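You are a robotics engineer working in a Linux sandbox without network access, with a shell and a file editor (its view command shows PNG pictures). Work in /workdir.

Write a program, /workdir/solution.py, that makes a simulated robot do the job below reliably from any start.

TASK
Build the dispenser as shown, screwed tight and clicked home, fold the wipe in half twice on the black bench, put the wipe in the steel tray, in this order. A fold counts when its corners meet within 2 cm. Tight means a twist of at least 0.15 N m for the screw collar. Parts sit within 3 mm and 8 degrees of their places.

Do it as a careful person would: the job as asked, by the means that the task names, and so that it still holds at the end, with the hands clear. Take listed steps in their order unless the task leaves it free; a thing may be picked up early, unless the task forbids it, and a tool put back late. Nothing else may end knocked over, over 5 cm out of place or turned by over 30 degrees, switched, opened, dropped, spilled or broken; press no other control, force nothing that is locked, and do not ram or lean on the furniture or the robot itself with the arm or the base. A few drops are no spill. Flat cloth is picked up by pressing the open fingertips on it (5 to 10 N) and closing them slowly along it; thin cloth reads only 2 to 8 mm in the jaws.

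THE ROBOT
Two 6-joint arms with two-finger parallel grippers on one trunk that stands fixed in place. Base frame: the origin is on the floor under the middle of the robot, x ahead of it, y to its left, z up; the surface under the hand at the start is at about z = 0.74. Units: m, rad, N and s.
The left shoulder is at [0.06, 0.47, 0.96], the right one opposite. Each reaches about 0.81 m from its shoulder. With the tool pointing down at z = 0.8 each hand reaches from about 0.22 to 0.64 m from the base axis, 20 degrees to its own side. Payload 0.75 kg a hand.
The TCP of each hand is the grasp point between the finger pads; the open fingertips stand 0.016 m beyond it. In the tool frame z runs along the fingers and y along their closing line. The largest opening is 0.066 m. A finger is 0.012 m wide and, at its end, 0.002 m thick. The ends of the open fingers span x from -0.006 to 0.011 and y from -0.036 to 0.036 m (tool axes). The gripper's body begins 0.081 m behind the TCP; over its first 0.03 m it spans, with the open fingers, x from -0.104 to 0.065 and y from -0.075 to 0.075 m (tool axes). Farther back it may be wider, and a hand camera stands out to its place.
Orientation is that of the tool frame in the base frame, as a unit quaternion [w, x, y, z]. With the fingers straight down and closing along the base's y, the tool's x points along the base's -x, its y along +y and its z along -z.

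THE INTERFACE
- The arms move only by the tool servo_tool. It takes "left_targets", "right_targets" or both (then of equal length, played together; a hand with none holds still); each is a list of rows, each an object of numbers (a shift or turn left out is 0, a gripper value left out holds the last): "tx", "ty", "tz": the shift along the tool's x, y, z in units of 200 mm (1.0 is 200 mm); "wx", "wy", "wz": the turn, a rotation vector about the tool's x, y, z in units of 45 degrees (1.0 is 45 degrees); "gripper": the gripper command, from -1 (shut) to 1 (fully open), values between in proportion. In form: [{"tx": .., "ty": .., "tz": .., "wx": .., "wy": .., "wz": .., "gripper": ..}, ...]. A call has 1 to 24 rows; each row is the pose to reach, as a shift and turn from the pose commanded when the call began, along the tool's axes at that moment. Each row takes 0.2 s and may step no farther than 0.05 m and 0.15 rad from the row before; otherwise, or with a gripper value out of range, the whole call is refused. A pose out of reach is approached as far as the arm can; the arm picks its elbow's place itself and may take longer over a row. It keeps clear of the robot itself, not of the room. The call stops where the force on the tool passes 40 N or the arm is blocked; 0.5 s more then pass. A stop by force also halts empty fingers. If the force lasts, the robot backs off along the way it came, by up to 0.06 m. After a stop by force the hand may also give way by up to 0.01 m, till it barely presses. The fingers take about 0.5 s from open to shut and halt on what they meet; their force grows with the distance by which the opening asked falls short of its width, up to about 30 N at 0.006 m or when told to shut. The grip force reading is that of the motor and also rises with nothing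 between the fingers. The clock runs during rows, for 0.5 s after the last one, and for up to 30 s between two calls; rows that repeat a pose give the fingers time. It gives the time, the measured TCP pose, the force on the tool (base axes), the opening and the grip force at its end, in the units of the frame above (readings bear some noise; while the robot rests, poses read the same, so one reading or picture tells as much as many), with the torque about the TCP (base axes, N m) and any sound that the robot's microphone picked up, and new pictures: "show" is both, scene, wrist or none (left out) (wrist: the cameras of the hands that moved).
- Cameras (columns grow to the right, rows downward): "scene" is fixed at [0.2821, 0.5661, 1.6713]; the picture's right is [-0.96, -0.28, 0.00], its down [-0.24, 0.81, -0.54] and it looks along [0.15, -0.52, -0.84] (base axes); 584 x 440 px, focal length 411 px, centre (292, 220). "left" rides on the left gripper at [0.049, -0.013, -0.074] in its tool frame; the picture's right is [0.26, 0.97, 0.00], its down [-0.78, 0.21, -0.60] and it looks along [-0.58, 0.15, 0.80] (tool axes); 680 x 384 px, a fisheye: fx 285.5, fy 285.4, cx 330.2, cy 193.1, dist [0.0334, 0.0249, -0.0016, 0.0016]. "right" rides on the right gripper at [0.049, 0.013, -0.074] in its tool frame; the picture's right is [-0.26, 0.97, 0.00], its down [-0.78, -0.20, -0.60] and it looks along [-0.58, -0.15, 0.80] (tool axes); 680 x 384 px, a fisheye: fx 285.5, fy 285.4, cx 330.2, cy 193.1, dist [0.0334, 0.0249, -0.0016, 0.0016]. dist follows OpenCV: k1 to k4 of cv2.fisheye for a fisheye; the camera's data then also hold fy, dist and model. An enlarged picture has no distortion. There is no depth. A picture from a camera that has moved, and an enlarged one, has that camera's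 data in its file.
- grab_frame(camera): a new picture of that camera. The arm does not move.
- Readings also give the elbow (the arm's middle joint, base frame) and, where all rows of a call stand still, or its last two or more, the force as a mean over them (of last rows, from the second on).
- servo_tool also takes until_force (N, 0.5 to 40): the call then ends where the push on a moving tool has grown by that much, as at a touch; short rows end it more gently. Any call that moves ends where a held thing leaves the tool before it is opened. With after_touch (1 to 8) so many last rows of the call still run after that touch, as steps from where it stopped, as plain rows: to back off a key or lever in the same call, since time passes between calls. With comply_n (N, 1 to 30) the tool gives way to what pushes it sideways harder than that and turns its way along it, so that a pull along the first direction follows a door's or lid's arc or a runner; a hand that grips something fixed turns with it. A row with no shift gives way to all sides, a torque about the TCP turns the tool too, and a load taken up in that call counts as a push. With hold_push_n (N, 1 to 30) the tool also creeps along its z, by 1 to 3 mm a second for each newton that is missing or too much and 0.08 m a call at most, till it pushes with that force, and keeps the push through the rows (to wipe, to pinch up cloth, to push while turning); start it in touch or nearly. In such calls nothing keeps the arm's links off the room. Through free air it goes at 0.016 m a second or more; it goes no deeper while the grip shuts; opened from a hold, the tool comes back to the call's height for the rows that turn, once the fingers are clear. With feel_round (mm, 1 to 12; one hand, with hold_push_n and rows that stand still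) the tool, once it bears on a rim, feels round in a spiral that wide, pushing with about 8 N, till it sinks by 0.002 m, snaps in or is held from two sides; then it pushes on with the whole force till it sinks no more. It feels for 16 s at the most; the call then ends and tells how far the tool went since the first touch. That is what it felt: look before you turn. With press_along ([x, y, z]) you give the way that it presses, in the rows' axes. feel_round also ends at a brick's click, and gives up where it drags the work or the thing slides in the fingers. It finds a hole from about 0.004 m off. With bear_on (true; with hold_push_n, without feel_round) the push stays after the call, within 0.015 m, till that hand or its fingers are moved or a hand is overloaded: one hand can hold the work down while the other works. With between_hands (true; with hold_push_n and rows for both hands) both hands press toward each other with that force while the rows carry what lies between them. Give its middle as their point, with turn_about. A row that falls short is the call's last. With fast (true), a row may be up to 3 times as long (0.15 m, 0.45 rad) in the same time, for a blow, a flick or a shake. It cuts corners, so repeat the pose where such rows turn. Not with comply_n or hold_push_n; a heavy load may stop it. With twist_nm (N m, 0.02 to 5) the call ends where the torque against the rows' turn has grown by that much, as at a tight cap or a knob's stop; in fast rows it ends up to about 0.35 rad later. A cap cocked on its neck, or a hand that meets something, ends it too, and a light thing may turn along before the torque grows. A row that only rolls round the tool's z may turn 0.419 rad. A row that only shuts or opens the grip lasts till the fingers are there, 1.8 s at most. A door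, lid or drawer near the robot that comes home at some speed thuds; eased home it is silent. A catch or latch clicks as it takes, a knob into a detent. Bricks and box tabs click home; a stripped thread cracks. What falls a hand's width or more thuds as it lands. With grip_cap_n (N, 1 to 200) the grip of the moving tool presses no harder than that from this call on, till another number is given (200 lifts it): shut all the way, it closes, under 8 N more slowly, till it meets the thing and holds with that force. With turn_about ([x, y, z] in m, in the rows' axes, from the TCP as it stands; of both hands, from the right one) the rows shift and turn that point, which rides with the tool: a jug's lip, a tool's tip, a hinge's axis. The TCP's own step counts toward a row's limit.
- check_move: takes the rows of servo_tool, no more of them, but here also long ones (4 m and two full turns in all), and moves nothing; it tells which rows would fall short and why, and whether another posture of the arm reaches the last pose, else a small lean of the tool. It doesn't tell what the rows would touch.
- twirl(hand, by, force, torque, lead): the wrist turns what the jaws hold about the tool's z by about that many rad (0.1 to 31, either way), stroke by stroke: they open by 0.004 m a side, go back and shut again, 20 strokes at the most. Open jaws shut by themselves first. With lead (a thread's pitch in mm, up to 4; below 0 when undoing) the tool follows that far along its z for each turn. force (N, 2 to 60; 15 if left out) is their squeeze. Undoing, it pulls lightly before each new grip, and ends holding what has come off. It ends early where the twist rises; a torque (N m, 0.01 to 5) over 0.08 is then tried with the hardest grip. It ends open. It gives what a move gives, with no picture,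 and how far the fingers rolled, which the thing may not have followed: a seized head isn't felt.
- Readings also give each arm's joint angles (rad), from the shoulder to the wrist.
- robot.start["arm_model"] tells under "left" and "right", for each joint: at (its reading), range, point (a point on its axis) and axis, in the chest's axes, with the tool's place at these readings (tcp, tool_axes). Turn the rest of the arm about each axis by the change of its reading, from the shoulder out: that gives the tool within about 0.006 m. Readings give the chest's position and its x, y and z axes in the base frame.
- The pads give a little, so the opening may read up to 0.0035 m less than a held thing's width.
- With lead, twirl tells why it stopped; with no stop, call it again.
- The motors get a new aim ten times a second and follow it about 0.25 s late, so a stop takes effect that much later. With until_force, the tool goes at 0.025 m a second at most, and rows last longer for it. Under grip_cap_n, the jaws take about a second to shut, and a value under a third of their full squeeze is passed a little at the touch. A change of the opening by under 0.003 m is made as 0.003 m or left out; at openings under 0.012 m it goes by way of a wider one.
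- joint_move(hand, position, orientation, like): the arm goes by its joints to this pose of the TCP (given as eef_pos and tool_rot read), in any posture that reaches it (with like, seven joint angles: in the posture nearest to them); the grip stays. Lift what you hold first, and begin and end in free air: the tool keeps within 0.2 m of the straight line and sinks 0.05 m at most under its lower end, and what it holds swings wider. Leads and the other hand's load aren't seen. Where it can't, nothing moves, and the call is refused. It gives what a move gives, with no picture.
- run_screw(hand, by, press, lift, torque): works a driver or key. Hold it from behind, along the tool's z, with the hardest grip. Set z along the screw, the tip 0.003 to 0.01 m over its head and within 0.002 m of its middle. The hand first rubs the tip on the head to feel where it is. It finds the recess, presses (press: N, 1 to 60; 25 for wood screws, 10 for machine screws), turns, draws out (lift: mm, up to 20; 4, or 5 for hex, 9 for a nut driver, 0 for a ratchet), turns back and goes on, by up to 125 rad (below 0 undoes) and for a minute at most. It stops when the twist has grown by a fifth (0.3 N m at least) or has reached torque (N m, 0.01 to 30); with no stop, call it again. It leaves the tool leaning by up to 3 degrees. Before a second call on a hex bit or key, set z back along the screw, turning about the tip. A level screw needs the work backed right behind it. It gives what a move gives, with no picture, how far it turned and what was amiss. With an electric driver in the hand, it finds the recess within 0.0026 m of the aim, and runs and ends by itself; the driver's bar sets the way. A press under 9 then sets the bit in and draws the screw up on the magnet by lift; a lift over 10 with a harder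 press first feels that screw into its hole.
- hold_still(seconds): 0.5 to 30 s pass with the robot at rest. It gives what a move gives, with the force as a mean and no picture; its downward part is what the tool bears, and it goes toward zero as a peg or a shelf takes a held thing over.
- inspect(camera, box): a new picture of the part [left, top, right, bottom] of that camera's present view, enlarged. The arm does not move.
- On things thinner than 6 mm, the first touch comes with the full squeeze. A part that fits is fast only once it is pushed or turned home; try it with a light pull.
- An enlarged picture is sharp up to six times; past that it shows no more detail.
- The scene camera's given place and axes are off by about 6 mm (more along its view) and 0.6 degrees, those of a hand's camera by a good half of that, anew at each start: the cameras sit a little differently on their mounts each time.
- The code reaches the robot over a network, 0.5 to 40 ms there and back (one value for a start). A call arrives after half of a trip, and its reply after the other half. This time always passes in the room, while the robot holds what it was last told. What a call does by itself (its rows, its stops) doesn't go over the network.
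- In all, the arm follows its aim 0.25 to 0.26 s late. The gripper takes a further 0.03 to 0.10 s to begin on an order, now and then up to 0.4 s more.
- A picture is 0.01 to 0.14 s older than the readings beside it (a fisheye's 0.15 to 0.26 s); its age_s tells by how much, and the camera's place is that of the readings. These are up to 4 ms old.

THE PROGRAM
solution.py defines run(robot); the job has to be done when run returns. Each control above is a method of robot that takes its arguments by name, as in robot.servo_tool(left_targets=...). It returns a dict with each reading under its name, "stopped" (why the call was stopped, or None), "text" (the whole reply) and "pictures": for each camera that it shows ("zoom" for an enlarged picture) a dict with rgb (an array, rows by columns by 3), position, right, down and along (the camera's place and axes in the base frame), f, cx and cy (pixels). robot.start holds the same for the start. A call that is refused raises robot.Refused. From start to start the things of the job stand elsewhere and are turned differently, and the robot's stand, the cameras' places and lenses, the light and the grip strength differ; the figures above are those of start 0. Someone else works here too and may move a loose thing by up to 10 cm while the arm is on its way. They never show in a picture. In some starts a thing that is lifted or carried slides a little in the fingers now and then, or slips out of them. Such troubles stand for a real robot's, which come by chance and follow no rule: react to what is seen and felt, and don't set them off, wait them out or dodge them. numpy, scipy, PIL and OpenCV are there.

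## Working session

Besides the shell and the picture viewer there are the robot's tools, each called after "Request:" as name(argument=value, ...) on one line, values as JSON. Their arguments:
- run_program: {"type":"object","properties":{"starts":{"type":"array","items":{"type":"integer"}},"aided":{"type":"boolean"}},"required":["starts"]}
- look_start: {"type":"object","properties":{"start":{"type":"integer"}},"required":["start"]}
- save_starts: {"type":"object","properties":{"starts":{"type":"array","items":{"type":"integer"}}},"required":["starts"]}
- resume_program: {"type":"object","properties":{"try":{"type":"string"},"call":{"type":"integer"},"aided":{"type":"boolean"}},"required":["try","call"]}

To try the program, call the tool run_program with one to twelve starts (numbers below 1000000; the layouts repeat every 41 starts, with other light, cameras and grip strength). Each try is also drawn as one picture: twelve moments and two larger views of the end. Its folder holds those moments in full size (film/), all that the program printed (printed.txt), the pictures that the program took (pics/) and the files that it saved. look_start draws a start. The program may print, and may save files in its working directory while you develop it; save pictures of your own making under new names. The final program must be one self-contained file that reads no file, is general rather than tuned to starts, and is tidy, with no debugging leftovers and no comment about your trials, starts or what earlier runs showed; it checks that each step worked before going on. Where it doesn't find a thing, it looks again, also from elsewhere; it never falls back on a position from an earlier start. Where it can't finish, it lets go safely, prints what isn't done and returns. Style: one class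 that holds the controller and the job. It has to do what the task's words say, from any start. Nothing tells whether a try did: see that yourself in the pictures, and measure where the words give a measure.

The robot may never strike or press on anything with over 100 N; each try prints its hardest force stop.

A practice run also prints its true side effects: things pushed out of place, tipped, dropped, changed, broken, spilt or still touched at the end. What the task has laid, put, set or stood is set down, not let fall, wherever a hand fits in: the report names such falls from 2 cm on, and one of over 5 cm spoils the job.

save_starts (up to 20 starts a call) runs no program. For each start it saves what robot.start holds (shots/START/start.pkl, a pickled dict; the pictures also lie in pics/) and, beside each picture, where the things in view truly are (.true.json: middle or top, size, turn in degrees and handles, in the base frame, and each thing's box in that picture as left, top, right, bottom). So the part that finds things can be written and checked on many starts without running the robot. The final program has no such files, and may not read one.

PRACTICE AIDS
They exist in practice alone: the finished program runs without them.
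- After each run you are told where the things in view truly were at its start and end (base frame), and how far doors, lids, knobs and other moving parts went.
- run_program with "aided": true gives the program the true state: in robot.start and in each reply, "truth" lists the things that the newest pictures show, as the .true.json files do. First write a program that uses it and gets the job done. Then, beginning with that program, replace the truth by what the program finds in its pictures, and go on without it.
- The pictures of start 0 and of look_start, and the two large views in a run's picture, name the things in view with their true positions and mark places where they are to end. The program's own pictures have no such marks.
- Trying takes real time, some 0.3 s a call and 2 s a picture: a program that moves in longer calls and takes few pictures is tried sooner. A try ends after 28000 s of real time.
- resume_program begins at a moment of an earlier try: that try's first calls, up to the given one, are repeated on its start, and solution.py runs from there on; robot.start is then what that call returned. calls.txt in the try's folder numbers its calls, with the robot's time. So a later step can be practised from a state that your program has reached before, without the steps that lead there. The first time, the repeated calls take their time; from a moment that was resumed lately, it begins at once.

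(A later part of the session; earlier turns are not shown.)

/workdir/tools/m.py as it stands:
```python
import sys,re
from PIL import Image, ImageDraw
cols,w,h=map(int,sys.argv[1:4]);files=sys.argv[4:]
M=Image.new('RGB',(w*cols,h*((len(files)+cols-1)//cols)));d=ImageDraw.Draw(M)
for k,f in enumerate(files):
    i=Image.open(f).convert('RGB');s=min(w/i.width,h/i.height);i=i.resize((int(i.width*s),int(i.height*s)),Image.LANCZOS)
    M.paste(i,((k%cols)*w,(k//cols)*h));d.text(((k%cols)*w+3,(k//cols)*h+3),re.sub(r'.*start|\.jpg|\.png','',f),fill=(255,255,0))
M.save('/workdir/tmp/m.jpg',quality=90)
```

View /workdir/tmp/m.jpg

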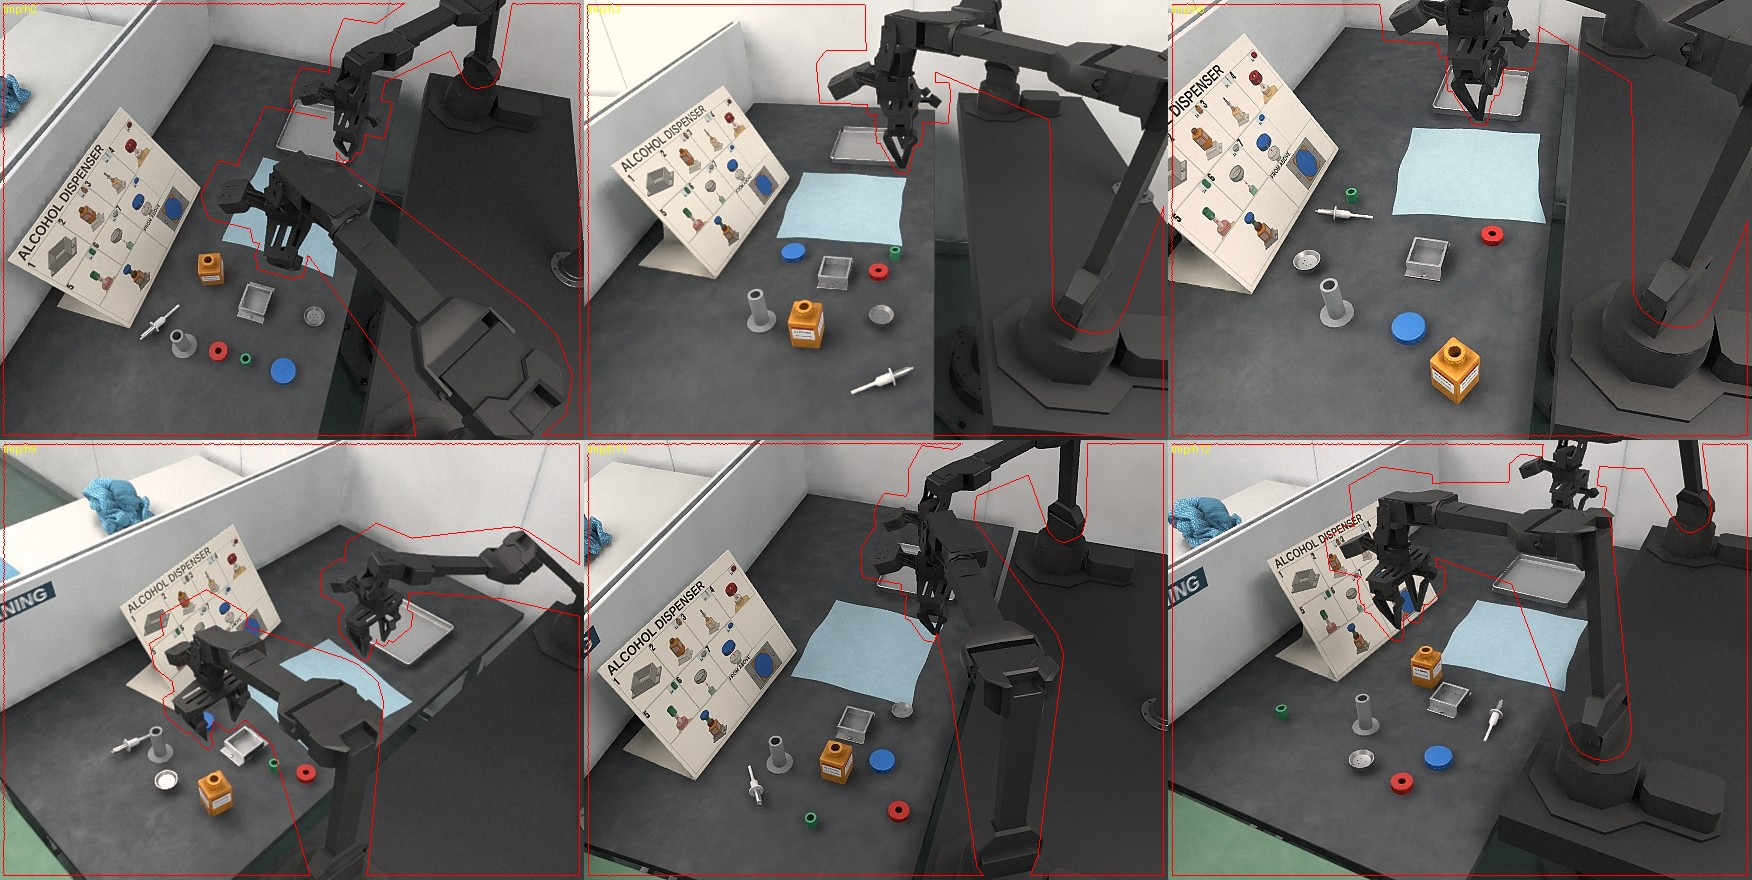

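```bash
cd /workdir; sed -n '/PLAN 9/,/PLAN 2/p' runs/040_start94/log.txt | grep -vE "settle|anchor|SCENE|ALIGN|TIPS" | cut -d' ' -f3- | cut -c1-150 | head -48; python tools/m.py 6 280 280 runs/040_start94/t{05,13,14,15,16,17,18,20,22,24,26,28}_*.jpg runs/040_start99/t{07,08,09,10,11,12}_*.jpg
```

```text
PLAN 9 37.5 l0.4 l0.5 l0.7 ((286 -148 0) (588 -121 0) (557 181 0) (253 151 0))
touch left [-0.6 -0.6  2.7] [-1.4  1.   2.8] roll -0.0026 [ 7.5 -8.7  7.6]
slide left [ -7.9  -1.4   2.7  12.6   0.2 -25.2] [-8.1  5.  11.5]
slide left [ -7.6  -1.9   2.6  22.   -0.2 -27.8] [-9.4  6.4 12.6]
WIPE slid ((253 160 1) (272 -141 1) (576 -126 1) (556 173 1)) 0.7410 1.0000 {} #6
OUTLINE [ 268.1 -140.6] [ 0.572 -0.125] [0.553 0.175] [247.5 158. ] [0.305 0.301 0.306 0.299] [0.304 0.303 0.306 0.301] True
WIPE found ((253 160 1) (272 -141 1) (576 -126 1) (556 173 1)) 0.7410 1.0000 {} #8
PLAN 1 29.1 l1.9 r0.8 ((511 186 0) (297 -28 0) (399 -131 0) (614 83 0))
SEEN 1 l (0 -3) truth (2 -3 1) bare 526 blunt 0.8 #13
stance left [0.26 0.15 0.74] yaw -41.4372 lean -0.1500 cost 0.6676 seen [0.2 3.2 0. ]
touch left [ 0.6 -2.   1. ] [ 0.7 -1.8  0.9] roll -0.0029 [ 0.9 -2.6 12. ]
SEEN 1 r (0 0) truth (0 1 1) bare 524 blunt 0.7 #14
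stance right [ 0.279 -0.128  0.74 ] yaw 48.4281 lean -0.1000 cost 0.4316 seen [-0.2  0.3  0. ]
touch right [1.8 2.4 0.5] [ 2.   1.9 -0.4] roll -0.0010 [2.1 3.7 9.1]
touch right [0.8 0.9 0.3] [ 1.7  1.8 -0.6] roll -0.0021 [2.3 2.4 4.7]
WIDTHS 0.0018 0.0018
stances hang ((0 bend 12 21 yaw -137 21 21)) ((0 bend 6 24 yaw 45 -11 32))
stances land ((1 bend 36 20 yaw -139 64 21)) ((0 bend 6 12 yaw 46 11 11))
stances return ((0 bend 32 14 yaw -127 53 11) (-3 bend 13 5 yaw -143 21 0)) ((0 bend 1 18 yaw 34 0 21) (-4 bend 46 4 yaw 20 -85 0))
SEEN 1 l (46 2) truth (49 2 1) bare 527 blunt 1.3 #15
BLUNT right #16
stances hang ((0 bend 12 21 yaw -137 21 21)) ((0 bend 6 24 yaw 45 -11 32))
stances land ((1 bend 36 20 yaw -139 64 21)) ((0 bend 6 12 yaw 46 11 11))
stances return ((0 bend 32 14 yaw -127 53 11) (-3 bend 13 5 yaw -143 21 0)) ((0 bend 1 18 yaw 34 0 21) (-4 bend 46 4 yaw 20 -85 0))
SEEN 1 l (51 -5) truth (54 -4 1) bare 527 blunt 0.8 #17
BLUNT right #18
stances hang ((0 bend 12 21 yaw -137 21 21)) ((0 bend 6 24 yaw 45 -11 32))
stances land ((1 bend 36 20 yaw -139 64 21)) ((0 bend 6 12 yaw 46 11 11))
stances return ((0 bend 32 14 yaw -127 53 11) (-3 bend 13 5 yaw -143 21 0)) ((0 bend 1 18 yaw 34 0 21) (-4 bend 46 4 yaw 20 -85 0))
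SEEN 1 l (37 0) truth (39 1 1) bare 527 blunt 0.8 #19
BLUNT right #20
stances hang ((0 bend 12 21 yaw -137 21 21)) ((0 bend 6 24 yaw 45 -11 32))
stances land ((1 bend 36 20 yaw -139 64 21)) ((0 bend 6 12 yaw 46 11 11))
stances return ((0 bend 32 14 yaw -127 53 11) (-3 bend 13 5 yaw -143 21 0)) ((0 bend 1 18 yaw 34 0 21) (-4 bend 46 4 yaw 20 -85 0))
SEEN 1 l (48 0) truth (50 1 1) bare 525 blunt 1.1 #21
BLUNT right #22
stances hang ((0 bend 12 21 yaw -137 21 21)) ((0 bend 6 24 yaw 45 -11 32))
stances land ((1 bend 36 20 yaw -139 64 21)) ((0 bend 6 12 yaw 46 11 11))
stances return ((0 bend 32 14 yaw -127 53 11) (-3 bend 13 5 yaw -143 21 0)) ((0 bend 1 18 yaw 34 0 21) (-4 bend 46 4 yaw 20 -85 0))
SEEN 1 l (40 0) truth (42 1 1) bare 527 blunt 1.3 #23
BLUNT right #24
stances hang ((0 bend 12 21 yaw -137 21 21)) ((0 bend 6 24 yaw 45 -11 32))
stances land ((1 bend 36 20 yaw -139 64 21)) ((0 bend 6 12 yaw 46 11 11))
stances return ((0 bend 32 14 yaw -127 53 11) (-3 bend 13 5 yaw -143 21 0)) ((0 bend 1 18 yaw 34 0 21) (-4 bend 46 4 yaw 20 -85 0))
SEEN 1 l (35 5) truth (37 6 1) bare 525 blunt 0.5 #25
SEEN 1 r (50 3) truth (65 2 1) bare 498 blunt 0.5 #26
stances approach ((0 bend 24 13 yaw -97 32 11) (-4 bend 12 0 yaw -91 11 -11)) ((0 bend 2 10 yaw 5 -11 11) (-4 bend 4 4 yaw -1 0 0))
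SEEN 1 l (-1 4) truth (2 5 1) bare 528 blunt 1.3 #27
```

View /workdir/tmp/m.jpg

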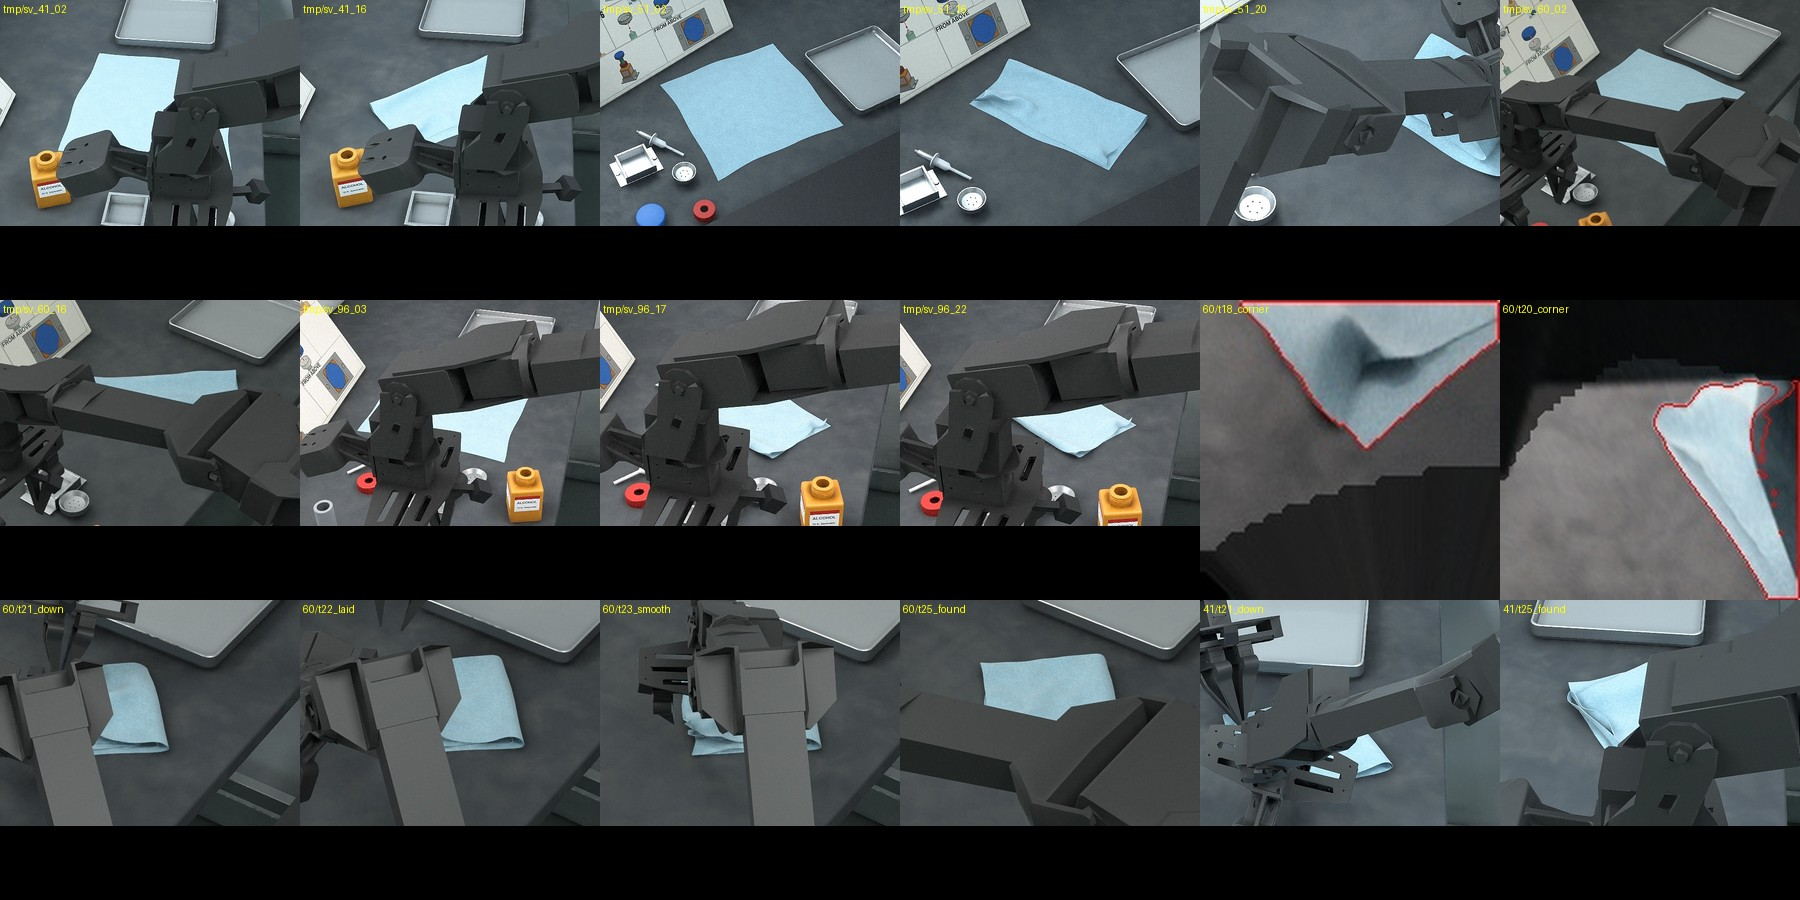

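```bash
cd /workdir; for r in 037 038 039 040; do for d in runs/${r}_*; do sed -n '/PLAN 1/,$p' $d/log.txt | grep -E "PLAN [123]|passed its limit|leant" | awk -v d=$d '/PLAN/{p=$4} /passed|leant/{print d,p,$5,$6,$7,$8,$9,$10}'; done; done | uniq -c; sed -n 1,68p src/50_plan.py
```

```text
      1 runs/038_start7 2 the left wrist leant on something,
      1 runs/038_start8 2 stopped in row 11 (right hand):
      1 runs/039_start86 2 stopped in row 3 (right hand):
      1 runs/039_start93 2 stopped in row 12 (right hand):
      1 runs/040_start44 2 stopped in row 11 (left hand):
      1 runs/040_start60 2 stopped in row 13 (left hand):
      3 runs/040_start7 2 the left wrist leant on something,
      1 runs/040_start83 2 stopped in row 8 (right hand):

    # ------------------------------------------------------------------ keeping clear

    def obstacles(self, *spared):
        """Points on all that stands on the bench, but for the named things."""
        return np.vstack([ROBOT_STAND] + [apply(T, form.skin) for form, T in self.others(*spared) if form.bodies])

    @staticmethod
    def hand_points(T, opening):
        return apply(T, np.vstack([PALM_SKIN] + [(FINGER_SKIN + Y * opening / 2) * [1, side, 1] for side in (1, -1)]))

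    def clearance(self, arm, T, opening, cloud, held=None):
        """Least room between the points and the arm at this pose, with what it holds; the palm keeps 8 mm more."""
        local = apply(inverse(T), cloud)
        local = local[norm(local + Z * 0.07) < 0.21]
        beside = local[norm(local + Z * 0.03) < 0.11]
        beside[:, 1] = np.abs(beside[:, 1]) - opening / 2
        tests = [(planes, local, 0.008) for planes in PALM_FACES] + [(planes, beside, 0) for planes in FINGER_FACES]
        rooms = [(points @ planes[:, :3].T + planes[:, 3]).max(1).min() - more for planes, points, more in tests if len(points)]
        if held and len(local):
            inside, corners = apply(inverse(held.pose), local), held.form.corners
            rooms.append(np.maximum(corners.min(0) - inside, inside - corners.max(0)).max(1).min())
            rooms.append(apply(T @ held.pose, corners)[:, 2].min() - BENCH)
        q = self.joints(arm, T)
        forearm = -heading(q[0]) * np.sin(q[1] + q[2]) - Z * np.cos(q[1] + q[2])
        high = cloud[cloud[:, 2] > BENCH + 0.06] - apply(T, -Z * arm.lengths[2])
        rooms.append(norm(high - np.outer(np.clip(high @ forearm, 0, arm.lengths[1]), forearm)).min() - 0.045)
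        return min(0.04, apply(T, np.vstack(PALM))[:, 2].min() - BENCH - 0.006, *rooms)

    def travel(self, arm, goal, opening=None):
        """Go to a pose in free air, over what stands in the way."""
        self.anchor(arm)
        other = self.left if arm is self.right else self.right
        start, cloud = self.tool(arm), np.vstack([self.obstacles(), self.hand_points(self.tool(other), other.width)])
        width = arm.width if opening is None else max(arm.width, opening)
        wanted = min(0.02, *[self.clearance(arm, T, width, cloud, arm.held) - 0.003 for T in (start, goal)])
        top = max(start[2, 3], goal[2, 3])
        detours = [[]] + [[shifted(T, Z * (top + rise - T[2, 3]) - X * back * (T[0, 3] > 0.45)) for T in (start, goal)]
                          for rise, back in ((0, 0), (0.04, 0), (0.08, 0), (0.04, 0.06), (0.12, 0), (0.12, 0.08))]
        best = (-np.inf, None)
        for detour in detours:
            stops = [start] + [T for T in detour if min(norm((T - end)[:3, 3]) for end in (start, goal)) > 0.004] + [goal]
            path = np.vstack([self.line(arm, b, a) for a, b in zip(stops, stops[1:])])
            poses = [self.tool(arm, q) for q in path]
            room = min(self.clearance(arm, T, width, cloud, arm.held) - 0.05 * max(0, self.strain(arm, T) - 1.2) for T in poses)
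            if room > best[0]:
                best = (room, path)
            if room >= wanted:
                break
        return self.drive([(arm, best[1], opening)], relax=True)

    def effort(self, arm, T, opening, cloud, rise):
        """Cost of coming down to a pose from so far above it; infinite if the arm can't or would hit something."""
        above = shifted(T, Z * rise)
        strain = max(self.strain(arm, T), self.strain(arm, above))
        if strain >= 1:
            return np.inf
        room = min(self.clearance(arm, shifted(T, Z * up), opening, cloud) for up in {0, min(0.012, rise), rise})
        return np.inf if room < 0.0005 else 2 * strain ** 2 + 0.005 / room

    # ------------------------------------------------------------------ choosing grasps

    @staticmethod
    def grasp(height, roll, pitch):
        """The tool's pose in a part's frame: across its diameter at a height, pitched away from its axis."""
        R = turn(Z * roll) @ turn(Y * pitch) @ downward(0)
        return pose(Z * height - R @ PAD, R)
```

```bash
cd /workdir && wc -l src/* && cat src/70_wipe.py
```

```text
   110 src/00_head.py
    72 src/05_shapes.py
   113 src/06_parts.py
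    38 src/10_class.py
   227 src/20_arm.py
   255 src/30_vision.py
   199 src/40_survey.py
   111 src/50_plan.py
   483 src/60_build.py
   624 src/70_wipe.py
    30 src/80_job.py
     4 src/90_run.py
  2266 total

    # ------------------------------------------------------------------ seeing the wipe

    @staticmethod
    def paleness(view, colours):
        """How much brighter and bluer than the bench in a view these colours are: about 1 for the wipe."""
        pixels = view.rgb[::4, ::4].reshape(-1, 3)
        share = pixels[:, 1] / np.percentile(pixels[:, 1], 98)
        ratios = np.log((colours + 5) / (np.median(pixels[np.abs(share - 0.48) < 0.17], axis=0) + 5))
        red, green, blue = np.moveaxis(ratios, -1, 0)
        return np.maximum(green, 0.1 * green) + 1.4 * np.maximum(green + blue - 2 * red, 0)

    def cloth(self, views, centre, reach, cell):
        """Points of the largest pale patch on the bench within reach of a centre, and points seen to be bare."""
        counts = np.full(2, 4 * int(reach / cell / 2))
        origin = centre[:2] - (counts - 1) * cell / 2
        points = np.dstack([origin + np.moveaxis(np.indices(counts), 0, 2) * cell, np.full(counts, BENCH)])
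        votes = 0
        for view in views:
            image, weight = self.chart(view, origin, cell, counts, BENCH + 0.003)
            votes += weight * np.sign(self.paleness(view, cv2.GaussianBlur(image, (0, 0), 0.8)) - 0.5)
        free = (self.room_at(points) > 0) & (np.abs(apply(inverse(self.places['tray'].pose), points)).max(2) > 0.112)
        patches, _ = ndimage.label(ndimage.binary_opening((votes > 0) & free))
        return points[patches == np.bincount(patches.ravel(), minlength=2)[1:].argmax() + 1], points[votes < 0]

    def overlook(self, centre, aside=0.0):
        """Three pictures from the right hand, high over a spot or a little to one side of it."""
        arm = self.right
        way = azimuth(centre - arm.shoulder) + aside
        spot = arm.shoulder + heading(way) * np.clip(norm((centre - arm.shoulder)[:2]) - 0.12, 0.3, 0.45)
        return self.tour(arm, [(*spot[:2], 0.97, way + yaw, lean, way) for yaw, lean in ((0.6, 0), (0, -0.35), (-0.6, 0))])

    def find_tray(self):
        """See where the tray stands now, and map the room that is left over the bench."""
        last = self.places.pop('tray', None)
        views = self.overlook(last.pose[:3, 3]) if last else []
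        if not (last and self.locate('tray', views, (last.pose[:3, 3], 0.13))
                or self.locate('tray', views + self.tour(self.right, STATIONS['right']), TRAY_AREA)):
            raise Mishap('the tray is nowhere to be seen')
        self.map_room()

    def find_wipe(self):
        """Look down on the wipe; gives its corners, in the order of the supposed outline whose sides it has."""
        centre, views = self.outlines[0].mean(0), []
        for aside in (0, 0.25, -0.25):
            views += self.overlook(centre, aside)
            points, bare = self.cloth(views, centre, 0.32, 0.002)
            self.show_cloth('wipe', views, centre, 0.32, 0.002, points)  # dev
            for outline in self.outlines if len(points) > 2000 else ():
                centre, corner = points.mean(0), self.corner(outline, 0, 1)
                first = self.bisector(corner) + np.pi
                first += wrap(np.radians(cv2.minAreaRect(points[:, :2].astype(np.float32))[2] + 45) - first, np.pi / 2)
                ways = first - np.sign(np.linalg.det(corner)) * np.arange(4) * np.pi / 2
                seen = np.array([self.apex(points, heading(way)) for way in ways])
                beside = np.vstack([seen + 0.012 * heading(ways + side) for side in (-np.pi / 2, np.pi / 2)])
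                whole = cKDTree(bare).query(beside)[0].max() < 0.005
                self.note('OUTLINE', *seen[:, :2], self.sides(seen), self.sides(outline), whole)  # dev
                if np.abs(self.sides(seen) - self.sides(outline)).max() < 0.035 and (whole or aside < 0):
                    self.outlines = [seen]
                    return seen
        raise Unfinished("the wipe doesn't lie flat and square")

    @staticmethod
    def sides(outline):
        return norm(outline - np.roll(outline, -1, axis=0))

    @staticmethod
    def apex(points, outward):
        """Where the two edges meet that bound the points at a right-angled corner."""
        sides = [heading(azimuth(outward) + way * np.pi / 4) for way in (-1, 1)]
        near = points[points @ outward > (points @ outward).max() - 0.018]
        return Z * BENCH + sum(side * np.percentile(near @ side, 99) for side in sides)

    @staticmethod
    def flat_apex(points, bare, corner):
        """Where the edges of a single layer meet near a corner; None if it is tucked under, which makes it blunt."""
        points, bare = (apply(inverse(corner), each)[:, :2] for each in (points, bare))
        tip = points[points.sum(1).argmin()]
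        outer = cKDTree(bare).query([points - 0.001, points - 0.005])[0].max(0) < 0.0008
        rim = points[outer & (norm(points - tip) < 0.055)] - tip
        edges = [edge[edge[:, 0] > edge[:, 1] + 0.003] for edge in (rim, rim[:, ::-1])]
        if min(map(len, edges)) < 12:
            return None
        slopes, offsets = np.transpose([np.polyfit(*edge.T, 1) for edge in edges[::-1]])
        if slopes.sum() < -0.1 or np.abs(slopes).max() > 0.6:
            return None
        return apply(corner, np.r_[tip + (offsets + slopes * offsets[::-1]) / (1 - slopes.prod()), 0])

    def find_corner(self, view, corner, reach, flat=False):
        """How far from its supposed place a view shows a corner of the wipe, or None if it doesn't."""
        point = corner[:3, 3]
        points, bare = self.cloth([view], point, reach + (0.05 if flat else 0.025), 0.001)
        self.show_cloth('corner', [view], point, reach + (0.05 if flat else 0.025), 0.001, points, corner)  # dev
        if min(len(points), len(bare)) < 300:
            return None
        apex = self.flat_apex(points, bare, corner) if flat else self.apex(points, -heading(self.bisector(corner)))
        if apex is None:
            self.note('BLUNT', view.arm.name, '#%d' % (self.n - 1))  # dev
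            return None
        self.seen(view.arm, corner, apex - point, np.sum(norm(bare - apex) < 0.015), norm(points - apex).min())  # dev
        plain = np.sum(norm(bare - apex) < 0.015) > (100 if view.arm else 400) and norm(points - apex).min() < 0.02
        return apex - point if (flat or plain) and norm(apex - point) < reach else None

    def align_scene(self, view, outline, count):
        """Correct the scene camera's axes by so many corners that a hand has seen, once two of them agree."""
        scene = self.scene
        for i, ray in enumerate(outline[:count] - view.pose[:3, 3]):
            miss = self.find_corner(view, self.corner(outline, i, i + 1), 0.07)
            if miss is not None:
                scene.hints.append(scene.error + swing(ray + miss, ray))
        agreed = max(([hint for hint in scene.hints if norm(hint - one) < 0.006] for one in scene.hints), key=len, default=[])
        if len(agreed) > 1:
            scene.error, scene.aligned = np.mean(agreed, axis=0), True
        self.note('ALIGN', scene.error, len(agreed), scene.hints)  # dev

    # ------------------------------------------------------------------ planning for the wipe

    @staticmethod
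    def corner(outline, index, other):
        """The frame of a corner of an outline: its y runs along the edge to the other corner, its x along the second."""
        edges = unit(outline[[(2 * index - other) % 4, other % 4]] - outline[index])
        return pose(outline[index], np.vstack([edges, Z]).T)

    @staticmethod
    def bisector(corner):
        return azimuth(corner[:, 0] + corner[:, 1])

    @staticmethod
    def wipe_pose(outline):
        """The frame in the middle of an outline's first side, with x inward; of the halved wipe that is the open side."""
        return pose(outline[:2].mean(0), turn(Z * (azimuth(outline[0] - outline[1]) - np.pi / 2)))

    @staticmethod
    def tiptoe(point, yaws, leans):
        """Tool poses with the fingertips at a point; a lean is a level vector, as long as the fingers lean that way."""
        T = np.zeros((*np.shape(leans)[:-1], 4, 4)) + np.eye(4)
        turns = Rotation.from_rotvec(np.cross(leans, Z)) * Rotation.from_rotvec(np.multiply.outer(yaws, Z))
        T[..., :3, :3] = turns.as_matrix() @ downward(0)
        return shifted(T, point - T[..., :3, :3] @ TIP + Z * 0.005 * np.abs(T[..., 2, :1]))

    def posture(self, stance):
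        return self.joints(stance.arm, self.tiptoe(stance.point, stance.yaw, stance.lean))

    def map_room(self):
        """Note for each cell over the bench how far it is from the nearest thing."""
        tops, rim = np.full(MAP_SIZE[:2], -1), apply(self.places['tray'].pose, resample(FORMS['tray'].lines[0], CELL)[0])
        cells = np.clip(np.round((np.vstack([self.obstacles('tray'), rim]) - MAP_ORIGIN) / CELL).astype(int), 0, MAP_SIZE - 1)
        np.maximum.at(tops, tuple(cells[:, :2].T), cells[:, 2])
        self.room = ndimage.distance_transform_edt(ndimage.grey_closing(tops, 5)[..., None] < np.arange(MAP_SIZE[2])) * CELL

    def room_at(self, points):
        cells = np.clip(((points - MAP_ORIGIN) / CELL + 0.5).astype(int), 0, MAP_SIZE - 1)
        return self.room[cells[..., 0], cells[..., 1], cells[..., 2]]

    def spare_room(self, outline):
        """How far the wipe would lie from the things on the bench and from its front edge."""
        rim = resample(outline, 0.015)[0]
        return min(self.room_at(rim).min(), outline[:, 0].min() - self.places['nest'].pose[0, 3] + NEST_SETBACK)

    def leeway(self, arm, point, postures, opening):
        """The room round hand and forearm in each posture with the fingertips at a point, and the hand's probes."""
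        q = postures + arm.errors[:6]
        elbow = Rotation.from_euler('ZY', np.c_[q[:, 0], q[:, 1] + q[:, 2]])
        turns = (elbow * Rotation.from_euler('ZYZ', q[:, 3:])).as_matrix().transpose(0, 2, 1)
        point = point + Z * 0.005 * np.abs(turns[:, :1, 2:])
        hand = point + (HAND_PROBES[:, :3] + np.outer(HAND_PROBES[:, 4], Y * opening) - TIP) @ turns
        forearm = point - [TIP + Z * arm.lengths[2]] @ turns - elbow.apply(Z)[:, None] * np.arange(0, 0.25, 0.04)[:, None]
        rooms = np.minimum(self.room_at(hand), hand[..., 2] - BENCH + 0.012) - HAND_PROBES[:, 3]
        return np.minimum(rooms.min(1), self.room_at(forearm).min(1) - 0.05), hand

    def stance(self, arm, corner, gap, spots, yaws, leans, costs, opening=0.02, before=None):
        """The cheapest of these yaws and leans with which the fingertips can stand at spots in a corner's frame.

        The hand keeps within gap of the fingertips on the side of the other hand, and clear of things on its way
        from the stance before. A cost of 100 or more means that it is out of easy reach or short of room.
        """
        yaws = yaws + np.zeros(len(leans))
        for point in apply(corner, spots):
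            T = self.tiptoe(point, yaws, leans)
            q, strain = self.joints(arm, T), self.strain(arm, T)
            costs = costs + strain ** 2 + 100 * (strain > 0.95) * strain + 100 * (np.abs(q[:, 5] - q[:, 0] + yaws) > np.pi)
            q, yaws, leans, costs = (each[costs < costs.min() + 50] for each in (q, yaws, leans, costs))
            room, hand = self.leeway(arm, point, q, opening)
            room = np.minimum(room, gap - ((hand - point) @ corner[:3, 1]).max(1))
            for share in (0.25, 0.5, 0.75) if before else ():
                between = point + share * (before.point - point), q + share * (self.posture(before) - q)
                room = np.minimum(room, self.leeway(arm, *between, opening)[0] + 0.005)
            costs = costs + 0.5 * np.exp(-np.maximum(room, 0) / 0.01) + (room < 0) * (100 - 1e4 * room)
        best = costs.argmin()
        return Record(arm=arm, point=apply(corner, spots[0]), yaw=yaws[best], lean=leans[best], cost=costs[best])

    def pinching(self, route):
        """The stance for pinching the wipe at the start of a route, with a fingertip down on either side of the corner."""
        style, inward = route.style, self.bisector(route.source)
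        skews, tilts = np.mgrid[-style.skew:style.skew + 0.01:0.1, -1:1:41j].reshape(2, -1)
        spots, leans = np.outer([style.bite, style.bite + style.give], X + Y), heading(route.yaw + skews) * tilts[:, None]
        costs = 2.5 * norm(leans - heading(inward) * style.lean) ** 2 + 500 * skews ** 2
        stance = self.stance(route.arm, route.source, style.gap, spots, route.yaw + skews, leans, costs, style.opening)
        return self.displaced(stance, heading(inward - np.pi / 2) * 1.8 * style.bite * (stance.yaw - route.yaw))

    def pressing(self, arm, frame, spots, yaw):
        """The stance for pressing both open fingertips on spots of the wipe."""
        leans = np.outer(np.arange(-20, 21) * 0.05, heading(yaw))
        return self.stance(arm, frame, np.inf, spots, yaw, leans, norm(leans) ** 2, OPENING)

    def passing(self, route, stop, before=None, watch=False):
        """The stance at a stop of a hand's route; with watch, its camera shows the bench round the target."""
        target, pinch, (*spot, swivel, over, care) = route.target, route.pinch, stop
        side, twists = np.sign(np.linalg.det(target)), TWISTS if before else [0]
        wanted = (turn(Z * (route.turn + side * swivel)) @ turn(np.cross(Z, route.source[:3, 0]) * over)
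                  @ self.tiptoe(0, pinch.yaw, pinch.lean)[:3, :3])
        rest, rough = downward(0) @ wanted.T @ TILTS, pinch.yaw + route.turn + side * (swivel + 0.62 * over)
        yaws = rough + np.clip(wrap(azimuth(rest[:, 0] + np.cross(rest[:, 1], Z)) - rough), -0.5, 0.5)
        yaws, leans = np.add.outer(twists, yaws).ravel(), np.tile(LEANS, (len(twists), 1))
        T = self.tiptoe(apply(target, spot), yaws, leans)
        costs = care * np.arccos(np.clip((np.sum(T[:, :3, :3] * wanted, (1, 2)) - 1) / 2, -1, 1)) ** 2
        costs += 3 * np.repeat(twists, len(LEANS)) ** 2
        if watch:
            here, around = self.tool(route.arm), apply(target, lathe((0, 15), (0, 40))[::6])
            around = apply(here, (around - T[:, None, :3, 3]) @ T[:, :3, :3]).reshape(-1, 3)
            costs -= 5 * self.in_sight(self.imagine(route.arm, here), around).reshape(len(T), -1).mean(1)
        stance = self.stance(route.arm, target, route.style.gap, [spot], yaws, leans, costs, before=before)  # dev
        stance.rest = np.degrees(np.abs(turn_vector(self.tiptoe(0, stance.yaw, stance.lean)[:3, :3] @ wanted.T) @ target[:3, 1::-1]))  # dev
        return stance  # dev
        return self.stance(route.arm, target, route.style.gap, [spot], yaws, leans, costs, before=before)

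    def plan_route(self, arm, source, target, style, limit):
< truncated lines 242-376 >
....lean), opening)

    def make_way(self, stance):
        """Take the other hand away if it is near where this one is to work."""
        other = self.arms[stance.arm is self.left]
        if norm(self.tool(other)[:3, 3] - stance.point) < 0.3:
            self.park(other)

    def touch_down(self, stance):
        """Set the open fingertips on the bench and bear on them; gives how far they have strayed as they landed."""
        arm, goal = stance.arm, self.tiptoe(stance.point, stance.yaw, stance.lean)
        self.move(arm, shifted(goal, Z * 0.012), speed=0.01, relax=True)
        self.settle(arm, shifted(goal, Z * 0.012), TIP, 0.0015)
        self.move(arm, shifted(goal, -Z * 0.001), speed=0.005, free=False, steady=True)
        for _ in range(4):
            before = self.tool(arm)
            self.press(arm, TIP, 4)
            self.note('touch', arm.name, offset(goal, before, TIP)[:3], offset(goal, self.tool(arm), TIP)[:3], 'roll', self.tool(arm)[2, 1], arm.force)  # dev
            if offset(before, self.tool(arm), TIP)[2] > -0.0012:
                break
        return offset(goal, self.tool(arm), TIP)[:3] * [1, 1, 0]

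    def gather(self, routes):
        """Shut the jaws slowly along the bench, giving way inward as the corners rise between them."""
        starts = [self.tool(route.arm) for route in routes]
        for _ in range(4):
            widths, moves = np.r_[np.arange(0, max(route.arm.width for route in routes), 0.005)[::-1], 0, 0], []
            for route, start in zip(routes, starts):
                arm, give = route.arm, route.source[:3, :3] @ (X + Y) * route.style.give
                openings = np.minimum(widths, arm.width)
                path = [self.joints(arm, shifted(start, give * (1 - opening / route.style.opening))) for opening in openings]
                moves.append((arm, path + self.loading(arm, TIP, 3), openings))
            if not self.drive(moves, free=False, steady=True, grip_cap_n=200)['stopped']:
                break

    def carry(self, stops, speed, force=0.0):
        """Move the hands together through the stops, each a list of stances; the fingertips go straight."""
        arms, postures, rows = [stance.arm for stance in stops[0]], np.array([list(map(self.posture, stop)) for stop in stops]), []
        for before, after in zip(postures, postures[1:]):
            ends = [(self.tool(arm, a), self.tool(arm, b)) for arm, a, b in zip(arms, before, after)]
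            length = max(max(norm(offset(A, B, TIP)[:3]) / speed, angle_between(A, B) / max(0.08, 2.4 * speed)) for A, B in ends)
            for share in self.eased(length):
                poses = map(self.tool, arms, before + share * (after - before))
                rows.append([self.joints(arm, shifted(T, apply(A + share * (B - A) - T, TIP)))
                             for arm, T, (A, B) in zip(arms, poses, ends)])
        paths = np.swapaxes(np.add(rows, [self.loading(arm, TIP, force) for arm in arms]), 0, 1)
        for _ in range(4):
            if not self.drive([(arm, path, None) for arm, path in zip(arms, paths)], free=False)['stopped']:
                return
            paths = paths[:, sum(norm(path - arm.q) for arm, path in zip(arms, paths)).argmin():]
        raise Mishap('a hand is blocked')

    def follow(self, routes, leg):
        """Move the hands through a leg of their routes."""
        ways, ((*stops, last), speed, watchers) = [], routes[0].style.legs[leg]
        for index, route in enumerate(routes):
            way = [route.stance]
            for stop in stops:
                way.append(self.passing(route, stop, way[-1]))
            route.stance = self.passing(route, last, way[-1], index < watchers)
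            ways.append(way + [route.stance])
        self.note('stances', leg, *[[(round(s.cost), 'bend', *map(round, s.rest), 'yaw', round(np.degrees(s.yaw)), *(np.linalg.solve(r.target[:3, :3], s.lean)[:2] * 100).round().astype(int).tolist()) for s in way[1:]] for r, way in zip(routes, ways)])  # dev
        self.carry(list(zip(*ways)), speed)
        self.probe('wipe', leg)  # dev

    def straddle(self, route, deeper):
        """Set a hand's fingertips on either side of the corner that it is to pinch."""
        self.hover(self.pinching(route), route.style.opening)
        miss = self.find_corner(self.look(route.arm), route.source, 0.04)
        if miss is None:
            self.hover(self.displaced(self.pinching(route), route.source[:3, :3] @ [-0.012, -0.012, 0.025]), route.style.opening)
            miss = self.find_corner(self.look(route.arm), route.source, 0.04)
        if miss is None:
            raise Mishap('a corner of the wipe is not where it was')
        route.source, route.misses = shifted(route.source, miss), route.misses + [miss]
        route.stance = route.pinch = self.displaced(self.pinching(route), route.source[:3, :3] @ (X + Y) * deeper)
        self.note('stance', route.arm.name, route.stance.point, 'yaw', np.degrees(route.stance.yaw), 'lean', route.stance.lean @ heading(self.bisector(route.source)), 'cost', route.stance.cost, 'seen', miss)  # dev
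        stray = self.touch_down(route.stance)
        if norm(stray) > 0.0022:
            self.touch_down(self.displaced(route.stance, -0.8 * stray))

    def pinch(self, routes):
        """Take hold of the wipe where the routes begin and lift it a little."""
        self.routes = routes  # dev
        for route, firm in zip(routes, routes[0].style.firm):
            route.firm, route.misses = firm, []
        for attempt in range(5):
            for route in routes:
                self.straddle(route, 0.0015 * min(attempt, 2))
            self.gather(routes)
            down = [self.displaced(route.stance, apply(self.tool(route.arm), TIP) - route.stance.point) for route in routes]
            for route, stance in zip(routes, down):
                route.stance = self.displaced(stance, route.source[:3, :3] @ [0.005, 0, 0.035])
            self.carry([down, [route.stance for route in routes]], 0.012)
            for route in routes:
                self.anchor(route.arm)
            self.note('WIDTHS', *[route.arm.width for route in routes])  # dev
            routes = [route for route in routes if not (route.firm if attempt < 2 else 0.0006) < route.arm.width < 0.012]
            if not routes:
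                return
        raise Mishap("the wipe can't be pinched")

    def release(self, routes):
        """Open the jaws no more than the cloth needs and draw the fingers out of it."""
        for stance in (route.stance for route in routes):
            self.settle(stance.arm, self.tiptoe(stance.point, stance.yaw, stance.lean), TIP, 0.002)
        self.probe('wipe', 'down')  # dev
        self.call('servo_tool', **{route.arm.name + '_targets': [{'gripper': self.grip_value(route.style.slack)}] * 3
                                   for route in routes})
        for route in routes:
            self.carry([[route.stance], [self.displaced(route.stance, route.target[:3, :3] @ route.style.exit)]], 0.01)
        self.probe('wipe', 'laid')  # dev

    def aim_at_corners(self, routes, reach, flat=True):
        """Look where the two corners lie that the held ones are to meet; tells whether they are found."""
        misses = [self.find_corner(self.look(route.arm), route.target, reach, flat) for route in routes]
        if any(miss is None for miss in misses):
            return False
        along = routes[0].target[:3, 0]
        ahead = np.outer(misses @ along, along)
        for route, shift in zip(routes, ahead + (misses - ahead).mean(0)):
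            route.target = shifted(route.target, shift)
        return True

    def fold_once(self, routes):
        """Let the open wipe hang from two corners, lay its lower half on the bench and the upper half on that."""
        self.pinch(routes)
        for _ in range(6):
            for leg in ('hang', 'land', 'return'):
                self.follow(routes, leg)
            if self.aim_at_corners(routes, 0.065):
                break
        else:
            self.aim_at_corners(routes, 0.08, flat=False)
        self.follow(routes, 'approach')
        self.aim_at_corners(routes, 0.03)
        for route, spring in zip(routes, (0.004, -0.003)):
            route.target = shifted(route.target, route.target[:3, 0] * spring)
        self.follow(routes, 'lay')
        self.release(routes)

    def fold_again(self, routes):
        """Draw the halved wipe back by one end, turn that end over onto the other and smooth the open side."""
        (first, second), along, across = routes, *routes[0].target[:3, :2].T
        self.pinch(routes)
        misses, thickness = [route.misses[0] for route in routes], np.clip(first.arm.width, 0.0018, 0.0032)
        skew = along * (along @ (misses[1] - misses[0]))
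        first.target, second.target = shifted(first.target, misses[0]), shifted(second.target, misses[0] + skew)
        self.follow(routes, 'haul')
        self.follow(routes, 'return')
        lower = shifted(first.target, along * 0.022)
        miss = self.find_corner(self.watch([lower[:3, 3]]), lower, 0.07) if self.scene.aligned else None
        if miss is None:
            miss = self.find_corner(self.look(first.arm), lower, 0.06)
        ahead, aside = (0, 0) if miss is None else (0.9 * miss @ along, 0.85 * miss @ across)
        ahead += 6 * (thickness - 0.0023)       # a thicker pinch holds more cloth, which unrolls when it is let go
        self.note('AIM', ahead, aside)  # dev
        second.target, pivot = shifted(second.target, -2 * skew), apply(first.target, (0.27, 0.022, 0))
        for route in routes:
            route.target = shifted(turned(route.target, np.cross(across, along) * aside / 0.24, pivot), along * ahead)
        self.follow(routes, 'lay')
        self.release(routes)
        self.smooth(first.target)
        self.probe('wipe', 'dabbed')  # dev

    def smooth(self, corner):
        """Walk the fingertips from the crease to a corner: the rear one pins the wipe while the other strokes ahead."""
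        options = [self.pressing(arm, corner, [(0.1, 0.02, 0), (0.03, 0.012, 0)], azimuth(corner[:, 1]) + half_turns * np.pi)
                   for arm in self.arms for half_turns in (-1, 0, 1)]
        stance, ahead = cheapest(*options), -corner[:3, 0]
        if stance.cost > 130:
            return
        arm, openings, start = stance.arm, np.linspace(0.013, 0.063, 10), self.tiptoe(stance.point, stance.yaw, stance.lean)
        self.note('smooth', arm.name, stance.cost, stance.lean)  # dev
        self.make_way(stance)
        self.hover(self.displaced(stance, Z * 0.005), openings[0])
        self.touch_down(self.displaced(stance, Z * 0.003))
        rear = stance.point - ahead * openings[0] / 2
        for step in range(3):
            way = 1 - 2 * (step % 2)
            pin = rear + ahead * (step // 2 * np.ptp(openings) + step % 2 * openings[-1])
            pin[2] = BENCH + offset(start, self.tool(arm), TIP)[2] - abs(self.tool(arm)[2, 1]) * arm.width / 2 - 0.001
            widths, tilt = np.pad(openings[::way], 1, 'edge'), np.cross(ahead, Z) * way * 0.08
            path = [self.joints(arm, turned(shifted(start, pin - stance.point + ahead * way * width / 2), tilt, pin))
                    for width in widths]
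            self.drive([(arm, path + self.loading(arm, TIP, 3), widths)], free=False)
            T = self.tool(arm)  # dev
            self.note('walk', step, *sorted([apply(inverse(corner) @ T, TIP + Y * s * arm.width / 2) for s in (1, -1)], key=lambda p: -p[0]), arm.force)  # dev
        self.rise(arm, 0.04)
        self.probe('wipe', 'smooth')  # dev
        dab = self.displaced(stance, corner[:3, :3] @ (-0.092, -0.012, 0.003))
        self.hover(dab, openings[0])
        self.touch_down(dab)
        self.rise(arm, 0.04)

    def slide(self, stances):
        """Press both fingertips on the wipe and take it along over the bench."""
        arm = stances[0].arm
        self.hover(stances[0], OPENING)
        self.touch_down(stances[0])
        for before, after in zip(stances, stances[1:]):
            sunk = offset(self.tiptoe(before.point, before.yaw, before.lean), self.tool(arm), TIP)[2]
            self.carry([[self.displaced(stance, Z * sunk)] for stance in (before, after)], 0.008, force=7)
            self.note('slide', arm.name, offset(self.tiptoe(after.point, after.yaw, after.lean), self.tool(arm), TIP), arm.force)  # dev
        self.rise(arm, 0.04)
        self.probe('wipe', 'slid')  # dev

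    def stand_back(self):
        """Let go of the wipe, if a hand still holds it, and take both hands away."""
        for arm in self.arms:
            if arm.width < 0.012:
                self.jaws(arm, 0.03)
        for arm in self.arms:
            self.park(arm)

    def fold_wipe(self):
        """Work on the wipe till a look shows it folded twice."""
        for attempt in range(8):
            self.stand_back()
            view, outline = self.watch(self.outlines[0]), self.find_wipe()
            folds = round(4 - self.sides(outline).sum() / SIDE)
            self.probe('wipe', 'found')  # dev
            if folds == 2:
                return
            self.align_scene(view, outline, 2 if folds else 4)
            for limit in (100, 400):
                plan = (self.plan_first_fold, self.plan_second_fold)[folds](outline, limit)
                if attempt < 2 + 3 * folds:
                    plan = cheapest(plan, (self.plan_open_slide, self.plan_halved_slide)[folds](outline, min(limit, plan.cost)))
                if plan.cost < np.inf:
                    break
            else:
                raise Unfinished('the arms have no room to fold the wipe')
            self.outlines.insert(0, plan.result)
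            self.planned(plan)  # dev
            plan.work(plan.routes)
        raise Unfinished("the wipe doesn't stay folded")

    def lay_in_tray(self):
        """Draw the folded wipe into the tray and see that none of it is left outside."""
        self.stand_back()
        self.find_tray()
        plan = self.plan_laying(self.find_wipe(), 600)
        if plan.cost == np.inf:
            raise Unfinished("the folded wipe can't be reached")
        self.planned(plan)  # dev
        self.pinch(plan.routes)
        self.probe('wipe', 'held')  # dev
        self.follow(plan.routes, 'lift')
        self.follow(plan.routes, 'lay')
        self.release(plan.routes)
        centre = self.places['tray'].pose[:3, 3]
        views = self.overlook(centre + Y * 0.1)
        self.locate('tray', views, (centre, 0.13))
        outside, _ = self.cloth(views, centre + Y * 0.1, 0.24, 0.002)
        self.show_cloth('tray', views, centre + Y * 0.1, 0.24, 0.002, outside)  # dev
        self.note('OUTSIDE', len(outside))  # dev
        if len(outside) > 1500:
            raise Mishap('the wipe is not in the tray')

    def show_cloth(self, *words): pass  # dev
    def planned(self, *words): pass  # dev
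    def seen(self, *words): pass  # dev
```

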